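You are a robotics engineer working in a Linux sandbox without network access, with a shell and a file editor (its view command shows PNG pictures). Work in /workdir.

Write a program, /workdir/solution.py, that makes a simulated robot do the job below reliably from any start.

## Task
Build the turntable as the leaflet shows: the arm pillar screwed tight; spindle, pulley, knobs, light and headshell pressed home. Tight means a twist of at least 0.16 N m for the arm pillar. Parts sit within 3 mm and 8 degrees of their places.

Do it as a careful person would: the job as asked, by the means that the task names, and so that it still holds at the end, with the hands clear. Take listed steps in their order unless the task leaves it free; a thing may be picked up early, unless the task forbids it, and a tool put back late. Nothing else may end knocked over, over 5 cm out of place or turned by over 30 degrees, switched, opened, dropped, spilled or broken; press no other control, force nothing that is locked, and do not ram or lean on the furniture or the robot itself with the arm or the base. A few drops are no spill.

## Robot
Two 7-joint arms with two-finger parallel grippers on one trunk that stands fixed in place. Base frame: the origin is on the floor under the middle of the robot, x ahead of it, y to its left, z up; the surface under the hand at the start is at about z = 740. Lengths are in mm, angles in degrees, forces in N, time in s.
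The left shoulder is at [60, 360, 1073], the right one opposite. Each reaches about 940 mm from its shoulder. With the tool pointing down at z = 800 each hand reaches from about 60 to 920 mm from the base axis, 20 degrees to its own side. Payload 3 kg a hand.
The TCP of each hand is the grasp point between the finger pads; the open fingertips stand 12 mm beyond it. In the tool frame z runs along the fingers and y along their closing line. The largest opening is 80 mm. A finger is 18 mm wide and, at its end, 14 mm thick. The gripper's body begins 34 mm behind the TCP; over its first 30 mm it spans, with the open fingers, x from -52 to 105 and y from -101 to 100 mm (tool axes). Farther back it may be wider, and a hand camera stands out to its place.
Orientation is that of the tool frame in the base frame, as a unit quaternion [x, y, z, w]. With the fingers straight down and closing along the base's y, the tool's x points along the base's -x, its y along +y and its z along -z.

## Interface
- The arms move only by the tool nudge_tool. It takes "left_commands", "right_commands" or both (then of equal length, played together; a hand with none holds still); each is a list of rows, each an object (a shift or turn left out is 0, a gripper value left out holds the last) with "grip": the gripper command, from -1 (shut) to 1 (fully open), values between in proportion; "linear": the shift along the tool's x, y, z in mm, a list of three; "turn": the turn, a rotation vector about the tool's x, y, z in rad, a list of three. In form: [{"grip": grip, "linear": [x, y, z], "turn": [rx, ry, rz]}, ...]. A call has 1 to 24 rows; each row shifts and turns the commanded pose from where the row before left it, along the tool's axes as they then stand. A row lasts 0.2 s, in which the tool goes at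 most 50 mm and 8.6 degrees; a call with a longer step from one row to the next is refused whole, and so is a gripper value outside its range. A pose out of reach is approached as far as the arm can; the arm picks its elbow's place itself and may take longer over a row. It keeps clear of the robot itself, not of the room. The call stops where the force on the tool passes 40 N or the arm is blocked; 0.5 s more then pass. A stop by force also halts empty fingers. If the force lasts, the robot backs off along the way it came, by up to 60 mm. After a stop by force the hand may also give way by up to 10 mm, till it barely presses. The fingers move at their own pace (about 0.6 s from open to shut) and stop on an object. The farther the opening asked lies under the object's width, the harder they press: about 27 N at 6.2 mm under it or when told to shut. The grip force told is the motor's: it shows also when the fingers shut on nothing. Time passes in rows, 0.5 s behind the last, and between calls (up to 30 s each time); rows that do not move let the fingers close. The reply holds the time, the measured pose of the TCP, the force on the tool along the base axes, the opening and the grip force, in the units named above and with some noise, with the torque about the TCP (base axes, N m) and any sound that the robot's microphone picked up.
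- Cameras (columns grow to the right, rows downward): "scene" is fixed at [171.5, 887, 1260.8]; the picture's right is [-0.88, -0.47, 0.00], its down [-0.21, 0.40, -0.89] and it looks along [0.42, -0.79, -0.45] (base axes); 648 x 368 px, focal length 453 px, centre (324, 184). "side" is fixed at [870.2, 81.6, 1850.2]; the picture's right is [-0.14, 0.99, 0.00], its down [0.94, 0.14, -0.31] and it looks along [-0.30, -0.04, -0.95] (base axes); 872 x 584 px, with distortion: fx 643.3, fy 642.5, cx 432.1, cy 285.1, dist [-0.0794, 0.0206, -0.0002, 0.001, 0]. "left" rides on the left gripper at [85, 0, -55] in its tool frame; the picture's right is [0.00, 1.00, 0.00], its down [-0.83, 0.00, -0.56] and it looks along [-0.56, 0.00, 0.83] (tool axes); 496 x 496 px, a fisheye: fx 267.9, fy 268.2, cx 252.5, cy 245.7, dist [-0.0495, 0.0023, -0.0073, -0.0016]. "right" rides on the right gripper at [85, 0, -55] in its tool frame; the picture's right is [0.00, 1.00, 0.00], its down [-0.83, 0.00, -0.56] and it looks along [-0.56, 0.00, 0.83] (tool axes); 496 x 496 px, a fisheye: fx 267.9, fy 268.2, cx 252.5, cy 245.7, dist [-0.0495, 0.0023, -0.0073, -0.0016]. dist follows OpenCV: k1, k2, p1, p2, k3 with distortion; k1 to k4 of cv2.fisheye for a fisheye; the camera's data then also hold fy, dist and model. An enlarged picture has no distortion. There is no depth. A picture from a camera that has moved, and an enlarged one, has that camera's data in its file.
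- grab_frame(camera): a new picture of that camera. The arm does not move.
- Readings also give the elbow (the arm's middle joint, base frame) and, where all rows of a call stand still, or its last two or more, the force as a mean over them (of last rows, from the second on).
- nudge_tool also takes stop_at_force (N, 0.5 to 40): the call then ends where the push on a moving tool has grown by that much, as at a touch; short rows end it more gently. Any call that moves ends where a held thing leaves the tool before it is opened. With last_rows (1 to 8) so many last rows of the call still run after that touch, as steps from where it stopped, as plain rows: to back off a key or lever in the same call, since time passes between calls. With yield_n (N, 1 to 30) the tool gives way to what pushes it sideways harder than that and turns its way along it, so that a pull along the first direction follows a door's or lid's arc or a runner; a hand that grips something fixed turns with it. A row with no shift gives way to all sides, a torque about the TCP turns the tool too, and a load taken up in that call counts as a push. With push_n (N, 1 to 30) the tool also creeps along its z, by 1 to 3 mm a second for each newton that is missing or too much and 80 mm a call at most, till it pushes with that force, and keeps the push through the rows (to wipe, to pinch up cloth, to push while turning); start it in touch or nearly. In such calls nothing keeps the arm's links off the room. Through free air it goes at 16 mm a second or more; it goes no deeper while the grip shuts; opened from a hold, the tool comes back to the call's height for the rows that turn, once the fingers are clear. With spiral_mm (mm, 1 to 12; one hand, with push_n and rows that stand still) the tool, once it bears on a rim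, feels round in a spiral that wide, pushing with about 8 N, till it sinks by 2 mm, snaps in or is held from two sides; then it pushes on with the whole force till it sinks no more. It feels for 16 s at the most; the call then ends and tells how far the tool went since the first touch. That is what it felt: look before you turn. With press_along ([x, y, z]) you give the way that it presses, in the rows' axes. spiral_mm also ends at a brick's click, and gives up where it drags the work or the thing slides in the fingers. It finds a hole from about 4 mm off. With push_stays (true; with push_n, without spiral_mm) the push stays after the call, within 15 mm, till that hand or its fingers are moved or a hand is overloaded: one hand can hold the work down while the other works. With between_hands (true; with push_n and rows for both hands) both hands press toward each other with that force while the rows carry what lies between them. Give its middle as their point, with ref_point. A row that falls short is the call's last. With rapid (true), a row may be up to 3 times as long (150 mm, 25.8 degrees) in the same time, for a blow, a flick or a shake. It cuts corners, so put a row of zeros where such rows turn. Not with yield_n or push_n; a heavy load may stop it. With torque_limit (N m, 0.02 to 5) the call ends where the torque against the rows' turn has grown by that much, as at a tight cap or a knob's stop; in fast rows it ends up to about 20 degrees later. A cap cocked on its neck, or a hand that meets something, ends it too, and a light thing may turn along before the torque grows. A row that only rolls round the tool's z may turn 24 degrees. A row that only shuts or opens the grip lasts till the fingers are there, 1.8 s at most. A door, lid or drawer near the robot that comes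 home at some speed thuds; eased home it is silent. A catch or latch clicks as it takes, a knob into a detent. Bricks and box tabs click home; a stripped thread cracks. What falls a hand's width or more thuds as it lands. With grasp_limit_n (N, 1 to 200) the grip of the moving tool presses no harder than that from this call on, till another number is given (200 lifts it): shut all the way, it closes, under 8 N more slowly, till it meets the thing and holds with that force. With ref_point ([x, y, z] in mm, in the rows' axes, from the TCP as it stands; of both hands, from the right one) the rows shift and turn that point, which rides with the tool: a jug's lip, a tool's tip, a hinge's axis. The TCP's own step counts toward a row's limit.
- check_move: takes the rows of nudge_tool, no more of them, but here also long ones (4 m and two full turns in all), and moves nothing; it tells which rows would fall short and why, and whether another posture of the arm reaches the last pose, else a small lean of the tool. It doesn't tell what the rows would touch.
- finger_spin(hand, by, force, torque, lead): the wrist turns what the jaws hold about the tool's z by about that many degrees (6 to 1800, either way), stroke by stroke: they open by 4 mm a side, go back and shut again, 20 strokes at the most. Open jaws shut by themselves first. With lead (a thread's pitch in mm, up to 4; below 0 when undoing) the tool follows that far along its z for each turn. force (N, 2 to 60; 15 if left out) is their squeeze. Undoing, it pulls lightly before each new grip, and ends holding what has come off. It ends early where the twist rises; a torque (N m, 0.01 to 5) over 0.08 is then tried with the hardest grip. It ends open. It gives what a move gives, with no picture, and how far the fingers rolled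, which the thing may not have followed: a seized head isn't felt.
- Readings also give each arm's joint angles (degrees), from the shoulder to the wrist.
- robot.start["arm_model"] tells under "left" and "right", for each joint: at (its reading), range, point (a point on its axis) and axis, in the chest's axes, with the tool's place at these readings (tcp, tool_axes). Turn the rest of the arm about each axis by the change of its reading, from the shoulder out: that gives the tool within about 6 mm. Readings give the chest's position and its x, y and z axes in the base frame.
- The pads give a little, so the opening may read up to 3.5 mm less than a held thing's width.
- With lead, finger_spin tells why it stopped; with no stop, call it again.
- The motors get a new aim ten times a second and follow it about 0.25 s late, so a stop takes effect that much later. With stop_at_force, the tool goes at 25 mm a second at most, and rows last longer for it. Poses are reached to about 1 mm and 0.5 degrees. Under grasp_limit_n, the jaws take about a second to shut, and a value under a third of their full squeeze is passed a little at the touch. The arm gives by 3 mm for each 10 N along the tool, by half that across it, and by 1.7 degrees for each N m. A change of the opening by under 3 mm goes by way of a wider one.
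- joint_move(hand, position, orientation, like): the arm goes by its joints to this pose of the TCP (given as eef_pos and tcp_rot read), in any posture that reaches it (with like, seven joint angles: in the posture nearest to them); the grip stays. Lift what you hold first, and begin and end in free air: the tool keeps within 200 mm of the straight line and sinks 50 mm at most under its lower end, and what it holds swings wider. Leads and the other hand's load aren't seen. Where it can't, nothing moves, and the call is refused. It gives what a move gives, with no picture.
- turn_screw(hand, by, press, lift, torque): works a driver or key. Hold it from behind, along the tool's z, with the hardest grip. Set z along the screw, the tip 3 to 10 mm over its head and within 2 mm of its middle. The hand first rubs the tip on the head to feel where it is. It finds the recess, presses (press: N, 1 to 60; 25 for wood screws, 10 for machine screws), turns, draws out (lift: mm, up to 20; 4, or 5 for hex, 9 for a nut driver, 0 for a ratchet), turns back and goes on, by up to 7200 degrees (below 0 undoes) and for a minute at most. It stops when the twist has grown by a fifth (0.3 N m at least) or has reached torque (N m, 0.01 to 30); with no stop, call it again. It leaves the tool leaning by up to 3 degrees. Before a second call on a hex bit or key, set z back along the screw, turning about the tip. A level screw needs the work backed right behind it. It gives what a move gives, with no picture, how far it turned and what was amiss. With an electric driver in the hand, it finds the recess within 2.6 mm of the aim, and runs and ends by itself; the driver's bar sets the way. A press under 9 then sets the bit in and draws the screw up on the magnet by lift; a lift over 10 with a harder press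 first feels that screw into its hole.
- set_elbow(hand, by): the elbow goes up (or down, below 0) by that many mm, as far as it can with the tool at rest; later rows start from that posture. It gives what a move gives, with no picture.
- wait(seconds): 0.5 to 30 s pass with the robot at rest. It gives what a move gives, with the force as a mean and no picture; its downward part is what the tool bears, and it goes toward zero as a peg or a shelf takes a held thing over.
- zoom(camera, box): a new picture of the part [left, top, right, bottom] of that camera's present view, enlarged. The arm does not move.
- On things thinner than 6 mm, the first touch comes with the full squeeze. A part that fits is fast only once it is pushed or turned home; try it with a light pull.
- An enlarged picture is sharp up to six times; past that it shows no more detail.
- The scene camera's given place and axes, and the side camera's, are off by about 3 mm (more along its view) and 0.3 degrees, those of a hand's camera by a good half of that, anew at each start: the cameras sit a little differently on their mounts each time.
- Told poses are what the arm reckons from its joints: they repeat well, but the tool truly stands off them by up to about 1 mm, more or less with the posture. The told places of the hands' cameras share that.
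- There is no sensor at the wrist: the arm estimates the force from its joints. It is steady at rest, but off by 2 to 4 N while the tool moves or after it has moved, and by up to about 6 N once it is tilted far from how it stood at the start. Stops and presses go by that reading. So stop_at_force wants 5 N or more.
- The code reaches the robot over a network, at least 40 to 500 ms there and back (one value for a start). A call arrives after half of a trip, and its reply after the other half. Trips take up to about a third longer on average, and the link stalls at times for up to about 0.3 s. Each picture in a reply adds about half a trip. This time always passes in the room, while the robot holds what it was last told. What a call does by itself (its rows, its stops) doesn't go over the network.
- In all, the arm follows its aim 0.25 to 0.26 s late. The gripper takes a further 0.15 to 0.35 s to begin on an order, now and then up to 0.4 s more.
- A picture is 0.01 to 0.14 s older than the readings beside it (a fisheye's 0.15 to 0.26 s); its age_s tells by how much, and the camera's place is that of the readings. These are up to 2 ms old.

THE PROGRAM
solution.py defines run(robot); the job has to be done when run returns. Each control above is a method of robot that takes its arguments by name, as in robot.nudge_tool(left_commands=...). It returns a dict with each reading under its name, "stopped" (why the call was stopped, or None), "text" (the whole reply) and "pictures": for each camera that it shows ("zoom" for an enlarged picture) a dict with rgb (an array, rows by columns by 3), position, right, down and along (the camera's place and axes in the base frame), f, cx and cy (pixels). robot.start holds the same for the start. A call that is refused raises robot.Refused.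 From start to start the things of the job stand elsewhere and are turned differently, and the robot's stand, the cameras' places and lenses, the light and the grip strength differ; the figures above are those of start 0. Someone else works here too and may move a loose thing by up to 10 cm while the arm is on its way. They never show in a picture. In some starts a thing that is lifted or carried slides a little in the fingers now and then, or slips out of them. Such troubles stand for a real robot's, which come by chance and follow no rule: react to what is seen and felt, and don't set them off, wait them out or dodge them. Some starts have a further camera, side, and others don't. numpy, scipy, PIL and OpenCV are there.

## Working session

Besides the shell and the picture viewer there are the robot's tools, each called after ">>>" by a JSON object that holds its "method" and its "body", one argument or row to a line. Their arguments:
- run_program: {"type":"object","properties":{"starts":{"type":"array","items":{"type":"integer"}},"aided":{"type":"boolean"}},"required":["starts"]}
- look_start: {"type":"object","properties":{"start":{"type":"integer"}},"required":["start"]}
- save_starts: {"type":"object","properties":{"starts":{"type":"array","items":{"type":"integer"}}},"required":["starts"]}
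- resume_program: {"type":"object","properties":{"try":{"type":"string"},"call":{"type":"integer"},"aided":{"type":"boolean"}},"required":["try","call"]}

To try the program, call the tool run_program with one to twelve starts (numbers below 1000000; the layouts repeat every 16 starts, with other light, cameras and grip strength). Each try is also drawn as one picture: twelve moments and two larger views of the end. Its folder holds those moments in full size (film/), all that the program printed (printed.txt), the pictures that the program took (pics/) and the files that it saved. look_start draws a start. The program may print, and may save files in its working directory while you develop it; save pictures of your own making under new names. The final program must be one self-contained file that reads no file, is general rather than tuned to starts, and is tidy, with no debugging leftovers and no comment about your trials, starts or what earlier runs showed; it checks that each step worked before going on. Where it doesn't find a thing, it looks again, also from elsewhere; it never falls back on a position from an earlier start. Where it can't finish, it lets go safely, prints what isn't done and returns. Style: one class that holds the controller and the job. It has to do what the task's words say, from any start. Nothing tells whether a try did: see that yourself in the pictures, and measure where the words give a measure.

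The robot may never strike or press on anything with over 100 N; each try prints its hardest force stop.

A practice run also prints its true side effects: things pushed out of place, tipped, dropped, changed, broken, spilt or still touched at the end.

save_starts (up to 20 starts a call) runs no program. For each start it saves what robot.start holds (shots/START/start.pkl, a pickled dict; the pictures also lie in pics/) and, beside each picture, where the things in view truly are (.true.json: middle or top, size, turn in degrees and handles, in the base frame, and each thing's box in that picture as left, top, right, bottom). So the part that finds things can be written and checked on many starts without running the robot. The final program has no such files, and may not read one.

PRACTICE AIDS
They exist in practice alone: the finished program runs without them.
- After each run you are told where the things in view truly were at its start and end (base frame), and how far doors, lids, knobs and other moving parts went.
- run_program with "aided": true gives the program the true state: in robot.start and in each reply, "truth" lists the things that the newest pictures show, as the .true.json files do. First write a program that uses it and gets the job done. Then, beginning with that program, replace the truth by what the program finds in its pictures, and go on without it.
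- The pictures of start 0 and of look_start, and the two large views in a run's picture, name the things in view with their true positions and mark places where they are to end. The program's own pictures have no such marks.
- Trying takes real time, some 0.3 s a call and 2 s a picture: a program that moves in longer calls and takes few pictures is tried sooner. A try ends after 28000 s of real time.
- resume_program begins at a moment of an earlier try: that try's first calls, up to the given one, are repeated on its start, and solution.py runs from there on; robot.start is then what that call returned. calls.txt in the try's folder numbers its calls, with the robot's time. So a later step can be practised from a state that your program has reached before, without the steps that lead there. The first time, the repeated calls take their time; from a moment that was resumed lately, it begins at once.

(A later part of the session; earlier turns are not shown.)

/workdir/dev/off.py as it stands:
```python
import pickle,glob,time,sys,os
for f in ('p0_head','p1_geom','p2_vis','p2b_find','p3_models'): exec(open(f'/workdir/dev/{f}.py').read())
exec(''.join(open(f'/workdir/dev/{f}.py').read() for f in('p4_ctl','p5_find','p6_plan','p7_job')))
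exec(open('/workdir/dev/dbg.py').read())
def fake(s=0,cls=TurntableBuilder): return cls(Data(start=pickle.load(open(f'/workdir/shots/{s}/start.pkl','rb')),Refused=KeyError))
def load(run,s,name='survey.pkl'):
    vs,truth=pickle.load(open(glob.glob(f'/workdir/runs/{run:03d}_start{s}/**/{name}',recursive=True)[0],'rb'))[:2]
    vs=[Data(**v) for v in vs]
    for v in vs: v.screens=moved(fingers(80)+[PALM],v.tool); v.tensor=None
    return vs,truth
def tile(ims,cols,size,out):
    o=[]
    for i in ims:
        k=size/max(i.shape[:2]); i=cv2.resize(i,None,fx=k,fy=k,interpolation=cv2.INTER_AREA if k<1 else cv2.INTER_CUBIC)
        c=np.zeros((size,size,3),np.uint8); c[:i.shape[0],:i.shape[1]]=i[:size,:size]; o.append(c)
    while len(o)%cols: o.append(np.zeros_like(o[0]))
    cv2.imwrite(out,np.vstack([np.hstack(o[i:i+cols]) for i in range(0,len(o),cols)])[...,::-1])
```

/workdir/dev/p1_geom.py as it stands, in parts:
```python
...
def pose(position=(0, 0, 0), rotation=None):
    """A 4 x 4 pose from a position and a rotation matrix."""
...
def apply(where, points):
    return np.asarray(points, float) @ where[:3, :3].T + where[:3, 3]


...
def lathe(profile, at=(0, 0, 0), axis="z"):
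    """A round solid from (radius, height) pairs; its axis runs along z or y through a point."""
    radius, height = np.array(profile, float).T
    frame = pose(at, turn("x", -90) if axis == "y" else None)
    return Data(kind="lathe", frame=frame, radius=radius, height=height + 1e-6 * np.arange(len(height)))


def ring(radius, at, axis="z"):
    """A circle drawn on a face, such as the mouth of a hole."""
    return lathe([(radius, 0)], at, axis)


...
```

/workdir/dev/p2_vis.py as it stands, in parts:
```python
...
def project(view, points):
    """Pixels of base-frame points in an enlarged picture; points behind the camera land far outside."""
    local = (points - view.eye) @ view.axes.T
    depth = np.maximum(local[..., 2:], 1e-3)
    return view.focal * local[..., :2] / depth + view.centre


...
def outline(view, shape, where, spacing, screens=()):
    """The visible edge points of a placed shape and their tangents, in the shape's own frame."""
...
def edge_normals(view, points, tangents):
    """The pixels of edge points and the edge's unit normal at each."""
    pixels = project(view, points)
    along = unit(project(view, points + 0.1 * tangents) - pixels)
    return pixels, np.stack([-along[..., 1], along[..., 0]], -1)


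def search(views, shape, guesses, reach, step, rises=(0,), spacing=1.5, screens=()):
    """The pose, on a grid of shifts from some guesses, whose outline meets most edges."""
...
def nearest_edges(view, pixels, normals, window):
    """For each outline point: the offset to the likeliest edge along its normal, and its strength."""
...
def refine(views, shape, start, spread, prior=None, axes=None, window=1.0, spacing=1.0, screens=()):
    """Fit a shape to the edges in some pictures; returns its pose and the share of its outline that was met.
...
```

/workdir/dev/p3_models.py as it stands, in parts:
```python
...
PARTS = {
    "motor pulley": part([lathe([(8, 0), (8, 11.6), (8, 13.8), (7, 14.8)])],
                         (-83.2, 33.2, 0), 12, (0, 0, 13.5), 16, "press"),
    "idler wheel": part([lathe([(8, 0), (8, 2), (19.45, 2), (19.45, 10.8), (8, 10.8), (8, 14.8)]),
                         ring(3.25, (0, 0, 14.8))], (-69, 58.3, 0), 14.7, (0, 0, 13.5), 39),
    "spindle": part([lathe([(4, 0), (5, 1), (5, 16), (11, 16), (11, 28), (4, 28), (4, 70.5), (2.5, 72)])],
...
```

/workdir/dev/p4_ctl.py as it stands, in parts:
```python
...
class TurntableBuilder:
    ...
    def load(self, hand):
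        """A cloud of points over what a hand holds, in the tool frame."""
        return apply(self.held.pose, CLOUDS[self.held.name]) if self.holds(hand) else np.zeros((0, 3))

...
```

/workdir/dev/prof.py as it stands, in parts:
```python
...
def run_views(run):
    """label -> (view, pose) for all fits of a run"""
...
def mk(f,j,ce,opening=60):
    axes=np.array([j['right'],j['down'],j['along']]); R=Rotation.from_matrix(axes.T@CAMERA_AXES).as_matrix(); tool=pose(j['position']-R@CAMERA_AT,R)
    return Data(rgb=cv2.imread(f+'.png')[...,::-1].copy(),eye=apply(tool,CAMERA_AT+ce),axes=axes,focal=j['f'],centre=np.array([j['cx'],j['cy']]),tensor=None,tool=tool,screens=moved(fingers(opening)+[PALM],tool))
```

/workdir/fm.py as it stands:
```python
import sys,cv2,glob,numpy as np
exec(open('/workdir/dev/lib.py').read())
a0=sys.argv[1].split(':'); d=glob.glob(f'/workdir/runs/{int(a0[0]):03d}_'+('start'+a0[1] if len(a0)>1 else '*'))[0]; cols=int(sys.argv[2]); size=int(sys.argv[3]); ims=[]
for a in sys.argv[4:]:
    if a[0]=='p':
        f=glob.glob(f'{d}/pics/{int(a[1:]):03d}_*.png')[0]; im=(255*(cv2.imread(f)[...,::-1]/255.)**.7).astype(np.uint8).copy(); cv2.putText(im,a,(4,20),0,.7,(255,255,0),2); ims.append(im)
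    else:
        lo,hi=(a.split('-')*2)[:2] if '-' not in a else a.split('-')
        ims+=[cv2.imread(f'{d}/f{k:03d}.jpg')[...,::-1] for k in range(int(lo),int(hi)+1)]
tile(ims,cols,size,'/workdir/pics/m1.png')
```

View /workdir/pics/m1.png

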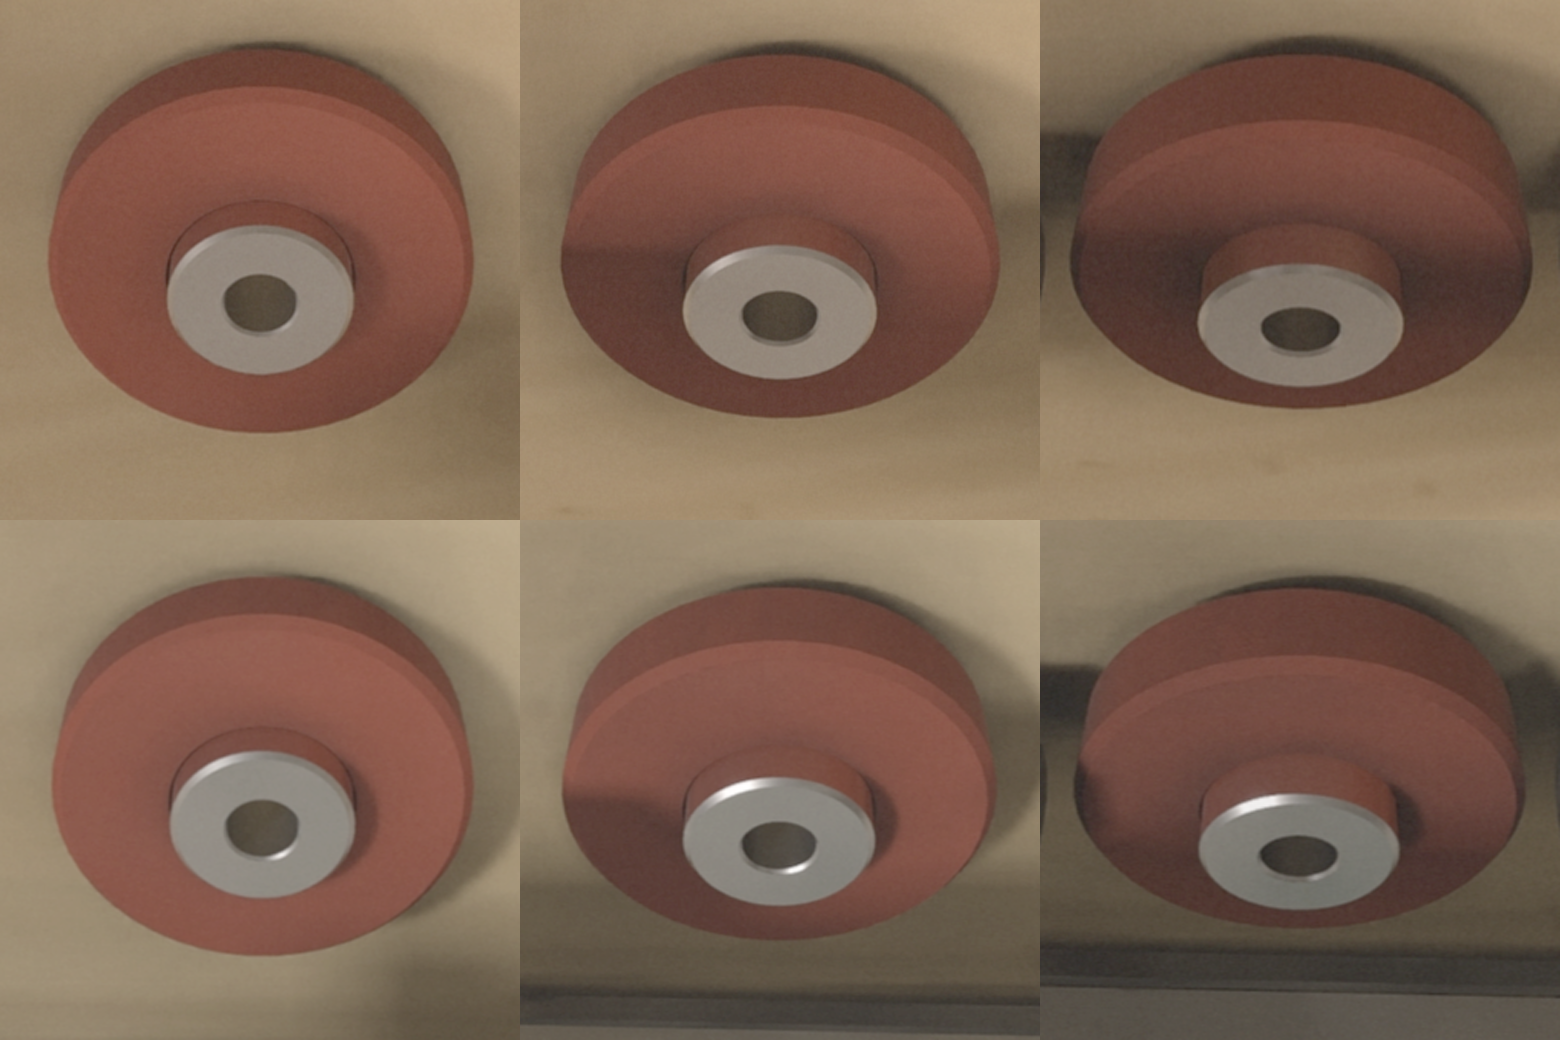

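```bash
cd /workdir; cat > dev/prof2.py <<'E'
exec(open('/workdir/dev/prof.py').read())
def fitprof(name,prof,rings,anchor,runs=('017_start0','017_start4','017_start6','016_start1','017_start2'),its=4,win=(0.6,0.4,0.3,0.2)):
    prof=[list(p) for p in prof]; rings=[list(r) for r in rings]; data=[]
    for r in runs:
        for lab,f,j,h,ce,p in run_views('/workdir/runs/'+r):
            if lab in(name,'seated '+name): data.append([mk(f,j,ce,PARTS[name].opening),pose(p)])
    for it in range(its):
        shape=[lathe(prof)]+[ring(r,(0,0,z)) for r,z in rings]; allr=prof+rings
        A=[[] for _ in allr]; sh=[]; met=np.zeros((len(allr),2))
        for d in data:
            v=d[0]; g=search([v],shape,[d[1]],2,0.4); d[1],s=refine([v],shape,g,(2,2,0.3,.2,.2,.01),prior=d[1],spacing=0.7); sh.append(s); w=d[1]
            pts,tan=outline(v,shape,w,0.7); rr=np.hypot(pts[:,0],pts[:,1])
            for i,(r,z) in enumerate(allr):
                k=(abs(rr-r)<1e-3)&(abs(pts[:,2]-z)<1e-3)&(abs(tan[:,2])<.01)
                if k.sum()<4: continue
                P=apply(w,pts[k]); px,n=edge_normals(v,P,tan[k]@w[:3,:3].T); sc=np.median(v.focal/((P-v.eye)@v.axes[2]))
                off,st=nearest_edges(v,px,n,max(1.2,win[it]*sc))
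                Jr=((project(v,apply(w,pts[k]*(1+.1/r,1+.1/r,1)))-px)*n).sum(1)/.1; Jz=((project(v,apply(w,pts[k]+(0,0,.1)))-px)*n).sum(1)/.1
                wt=np.sqrt(st/(1+(off/(win[it]*sc))**2)**2); A[i].append(np.c_[Jr,Jz,off]/sc*wt[:,None]); met[i]+=((st*(abs(off)<.26*sc)).sum(),k.sum())
        for i,p in enumerate(allr):
            if A[i]:
                M=np.vstack(A[i]+[[[3,0,0],[0,3 if i not in anchor else 1e4,0]]]); x=np.linalg.lstsq(M[:,:2],M[:,2],rcond=None)[0]; p[0]+=x[0]; p[1]+=x[1]
        for i in range(1,len(prof)): prof[i][1]=max(prof[i][1],prof[i-1][1])
        print(name,f'{np.mean(sh):.2f}',len(data),[(round(float(r),2),round(float(z),2),round(float(m[0]/max(m[1],1)),1),int(m[1])) for (r,z),m in zip(allr,met)],flush=True)
E
cat > /tmp/a.py <<'E'
exec(open('/workdir/dev/prof2.py').read())
fitprof('idler wheel',[(8,0),(8,2.6),(19.3,2.6),(19.3,11),(18,12),(8,12),(8,14.6),(7.6,15)],[(3.3,15)],[7])
fitprof('record weight',[(22.5,0),(22.5,6),(15.7,6),(15.7,20.2),(13.9,22)],[],[4])
fitprof('spindle',[(4, 0), (5, 1), (5, 16), (11, 16), (11, 28), (4, 28), (4, 70.5), (2.5, 72)],[],[7])
E
cat > /tmp/b.py <<'E'
exec(open('/workdir/dev/prof2.py').read())
fitprof('arm pillar',[(14.85, 0), (14.85, 15.5), (9, 15.5), (9, 33.7), (4, 33.7), (4, 50.5), (2.5, 52)],[],[6])
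fitprof('pitch knob',[(9.37, 0), (9.37, 12.9), (9.37, 16.5), (7.87, 18)],[],[3])
fitprof('volume knob',[(9.37, 0), (9.37, 12.9), (9.37, 16.5), (7.87, 18)],[],[3])
fitprof('motor pulley',[(8, 0), (8, 11.6), (8, 13.8), (7, 14.8)],[],[3])
fitprof('stylus light',[(2.2, 0), (3, 0.8), (3, 11), (7, 11), (7, 41.3), (7, 47.4), (7, 49.8), (5.8, 51)],[],[7])
E
export OMP_NUM_THREADS=1; (python3 /tmp/a.py > /tmp/a.out 2>&1 &); python3 /tmp/b.py 2>&1 | awk 'NR%4==1||NR%4==0'; sleep 5; awk 'NR%4==1||NR%4==0' /tmp/a.out; python3 -c "
import pickle,json,glob
for t in json.load(open(glob.glob('/workdir/shots/0/pics/*side*.true.json')[0])):
    print(t if t['name']=='idler wheel' else (t['name'],t.get('size'),t.get('foot_top_z')))"
```

```text
arm pillar 0.72 15 [(14.74, -0.09, 0.7, 960), (14.83, 15.48, 0.7, 1530), (8.99, 15.66, 0.3, 621), (9.01, 33.67, 0.8, 1024), (3.83, 34.06, 0.2, 300), (4.02, 50.52, 0.9, 372), (2.47, 52.0, 0.6, 253)]
arm pillar 0.75 15 [(14.66, -0.12, 0.8, 940), (14.82, 15.46, 0.7, 1516), (9.01, 15.84, 0.4, 619), (9.01, 33.61, 0.8, 1028), (3.84, 34.41, 0.8, 286), (4.03, 50.57, 0.9, 398), (2.44, 52.0, 0.7, 242)]
pitch knob 0.74 17 [(9.38, 0.05, 0.7, 734), (9.45, 12.92, 0.6, 736), (9.38, 16.5, 0.8, 1283), (7.93, 18.0, 0.7, 1207)]
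pitch knob 0.75 17 [(9.41, 0.13, 0.8, 730), (9.48, 12.93, 0.6, 755), (9.38, 16.45, 0.8, 1263), (7.91, 18.0, 0.7, 1224)]
volume knob 0.73 16 [(9.34, 0.01, 0.7, 690), (9.41, 12.91, 0.6, 685), (9.36, 16.51, 0.8, 1129), (7.9, 18.0, 0.6, 1094)]
volume knob 0.75 16 [(9.33, 0.03, 0.8, 677), (9.41, 12.94, 0.6, 693), (9.34, 16.51, 0.8, 1109), (7.87, 18.0, 0.7, 1095)]
motor pulley 0.82 21 [(8.02, 0.09, 0.9, 779), (8.04, 11.64, 0.7, 778), (8.04, 13.78, 0.8, 1420), (7.06, 14.8, 0.8, 1323)]
motor pulley 0.83 21 [(8.05, 0.09, 0.9, 790), (8.03, 11.6, 0.7, 788), (8.05, 13.72, 0.8, 1380), (7.06, 14.8, 0.8, 1344)]
stylus light 0.74 16 [(2.25, -0.04, 0.8, 20), (2.97, 0.68, 0.6, 234), (3.0, 11.0, 0.0, 0), (6.99, 11.1, 0.7, 530), (7.06, 41.28, 0.6, 529), (6.99, 47.37, 0.8, 530), (7.03, 49.82, 0.8, 869), (5.85, 51.0, 0.7, 848)]
stylus light 0.77 16 [(2.31, -0.06, 0.8, 35), (2.89, 0.56, 0.7, 233), (3.0, 11.0, 0.0, 0), (6.99, 11.16, 0.7, 528), (7.04, 41.29, 0.7, 539), (6.99, 47.31, 0.8, 521), (7.04, 49.77, 0.8, 879), (5.84, 51.0, 0.7, 848)]
idler wheel 0.42 20 [(8.0, 0.0, 0.0, 0), (8.0, 2.6, 0.0, 0), (19.43, 2.76, 0.5, 1594), (19.37, 10.92, 0.5, 3271), (18.43, 11.76, 0.3, 3240), (8.07, 11.76, 0.2, 743), (8.24, 14.85, 0.4, 1420), (7.88, 15.0, 0.3, 1380), (3.27, 15.14, 0.7, 600)]
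idler wheel 0.77 20 [(8.0, 0.0, 0.0, 0), (8.0, 2.6, 0.0, 0), (19.46, 3.07, 0.5, 1583), (19.57, 10.82, 0.9, 3097), (18.6, 11.81, 0.6, 3340), (8.31, 11.81, 0.6, 763), (8.36, 15.23, 0.9, 1520), (8.33, 15.23, 0.9, 1480), (3.24, 15.43, 0.9, 600)]
record weight 0.58 11 [(22.67, 0.08, 0.7, 993), (22.61, 6.11, 0.6, 1493), (15.73, 6.15, 0.4, 740), (15.75, 20.08, 0.5, 1199), (13.86, 22.0, 0.6, 1375)]
record weight 0.66 11 [(22.87, 0.27, 0.9, 1033), (22.6, 6.11, 0.7, 1497), (15.74, 6.18, 0.5, 744), (15.76, 19.99, 0.6, 1200), (13.81, 22.0, 0.7, 1375)]
spindle 0.47 19 [(4.03, -0.03, 1.0, 5), (5.0, 1.03, 0.4, 292), (5.0, 16.0, 0.0, 0), (10.98, 16.05, 0.5, 764), (10.99, 27.87, 0.7, 1550), (3.71, 28.14, 0.1, 355), (3.85, 70.48, 0.3, 516), (2.36, 72.0, 0.2, 345)]
spindle 0.65 19 [(4.08, -0.05, 0.7, 34), (4.98, 1.11, 0.5, 290), (5.0, 16.0, 0.0, 0), (10.98, 16.14, 0.5, 740), (11.02, 27.75, 0.7, 1570), (3.57, 28.3, 0.5, 330), (3.72, 70.5, 0.6, 498), (2.14, 72.0, 0.4, 300)]Traceback (most recent call last):
  File "<string>", line 4, in <module>
    print(t if t['name']=='idler wheel' else (t['name'],t.get('size'),t.get('foot_top_z')))
               ~^^^^^^^^
TypeError: string indices must be integers, not 'str'
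```

```bash
cd /workdir; cat > /tmp/a.py <<'E'
exec(open('/workdir/dev/prof2.py').read())
fitprof('idler wheel',[(8.35,0),(8.35,2.9),(19.5,2.9),(19.55,10.6),(18.6,11.6),(8.35,11.6),(8.35,15)],[(3.25,15.1)],[6],win=(.4,.3,.25,.2))
E
cat > /tmp/b.py <<'E'
exec(open('/workdir/dev/prof2.py').read())
fitprof('spindle',[(4, 0), (5, 1), (5, 16), (11, 16), (11, 27.8), (3.6, 27.8), (3.6, 70.5), (2.1, 72)],[],[7],win=(.4,.3,.25,.2))
fitprof('record weight',[(22.8,0),(22.6,6),(15.7,6),(15.7,20),(13.8,22)],[],[4],win=(.4,.3,.25,.2))
E
export OMP_NUM_THREADS=1; (python3 /tmp/a.py > /tmp/a.out 2>&1 &); python3 /tmp/b.py 2>&1 | awk 'NR%4==1||NR%4==0'; sleep 2; awk 'NR%4==1||NR%4==0' /tmp/a.out; python3 -c "
import pickle,json,glob
j=json.load(open(glob.glob('/workdir/shots/0/pics/*side*.true.json')[0])); print(j.keys())
for t in [v for v in j.values() if isinstance(v,list)][0]:
    print(t if t['name']=='idler wheel' else (t['name'],t.get('size'),t.get('foot_top_z')))"; python3 fm.py 17:6 4 400 22 24 25 63 64 65 66 67
```

```text
spindle 0.64 19 [(4.03, -0.02, 1.0, 5), (4.97, 1.04, 0.4, 291), (5.0, 16.0, 0.0, 0), (10.98, 16.02, 0.5, 762), (11.01, 27.75, 0.7, 1572), (3.52, 27.96, 0.3, 333), (3.64, 70.48, 0.6, 476), (2.06, 72.0, 0.5, 285)]
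spindle 0.65 19 [(4.05, -0.03, 0.7, 32), (4.97, 1.15, 0.5, 289), (5.0, 16.0, 0.0, 0), (10.96, 16.15, 0.5, 741), (11.04, 27.65, 0.8, 1592), (3.51, 28.19, 0.5, 324), (3.64, 70.47, 0.7, 483), (2.04, 72.0, 0.6, 285)]
record weight 0.64 11 [(22.86, 0.1, 0.9, 1032), (22.64, 6.02, 0.6, 1499), (15.73, 6.05, 0.4, 741), (15.75, 19.97, 0.5, 1186), (13.81, 22.0, 0.6, 1364)]
record weight 0.66 11 [(22.95, 0.19, 0.9, 1048), (22.64, 6.01, 0.7, 1504), (15.75, 6.06, 0.5, 744), (15.77, 19.93, 0.6, 1194), (13.82, 22.0, 0.7, 1375)]
idler wheel 0.74 20 [(8.35, 0.0, 0.0, 0), (8.35, 2.9, 0.0, 0), (19.53, 3.18, 0.5, 1596), (19.63, 10.65, 0.8, 3057), (18.66, 11.67, 0.6, 3340), (8.36, 11.67, 0.6, 766), (8.38, 15.0, 0.9, 1500), (3.25, 15.28, 0.8, 600)]
idler wheel 0.81 20 [(8.35, 0.0, 0.0, 0), (8.35, 2.9, 0.0, 0), (19.64, 3.67, 0.9, 1611), (19.66, 10.62, 0.9, 3024), (18.68, 11.67, 0.7, 3360), (8.35, 11.67, 0.5, 763), (8.39, 15.0, 0.9, 1520), (3.25, 15.3, 0.9, 600)]
dict_keys(['time_s', 'things'])
('turntable plinth', [280.0, 210.0, 58.0], [740.0, 798.0])
{'name': 'idler wheel', 'centre': [664.0, 411.0, 747.0], 'size': [39.0, 39.0, 15.0], 'yaw': 103.0, 'tilt': 0, 'foot_top_z': [740.0, 755.0], 'box': [627, 383, 651, 407]}
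('platter', [165.0, 165.0, 40.0], [740.0, 780.0])
('record weight', [44.0, 44.0, 22.0], [740.0, 762.0])
('arm rest', [18.0, 14.0, 66.0], [748.0, 814.0])
('tonearm', [24.0, 26.0, 149.0], [760.0, 786.0])
('counterweight', [22.0, 22.0, 18.0], [740.0, 762.0])
('spindle', [22.0, 22.0, 72.0], [740.0, 812.0])
('motor pulley', [16.0, 16.0, 15.0], [740.0, 755.0])
('arm pillar', [30.0, 30.0, 52.0], [740.0, 792.0])
('headshell', [18.0, 21.0, 47.0], [740.0, 761.0])
('stylus light', [14.0, 14.0, 51.0], [740.0, 791.0])
('volume knob', [19.0, 19.0, 18.0], [740.0, 758.0])
('pitch knob', [19.0, 19.0, 18.0], [740.0, 758.0])
('turntable parts holder', [110.0, 200.0, 35.0], [740.0, 775.0])
```

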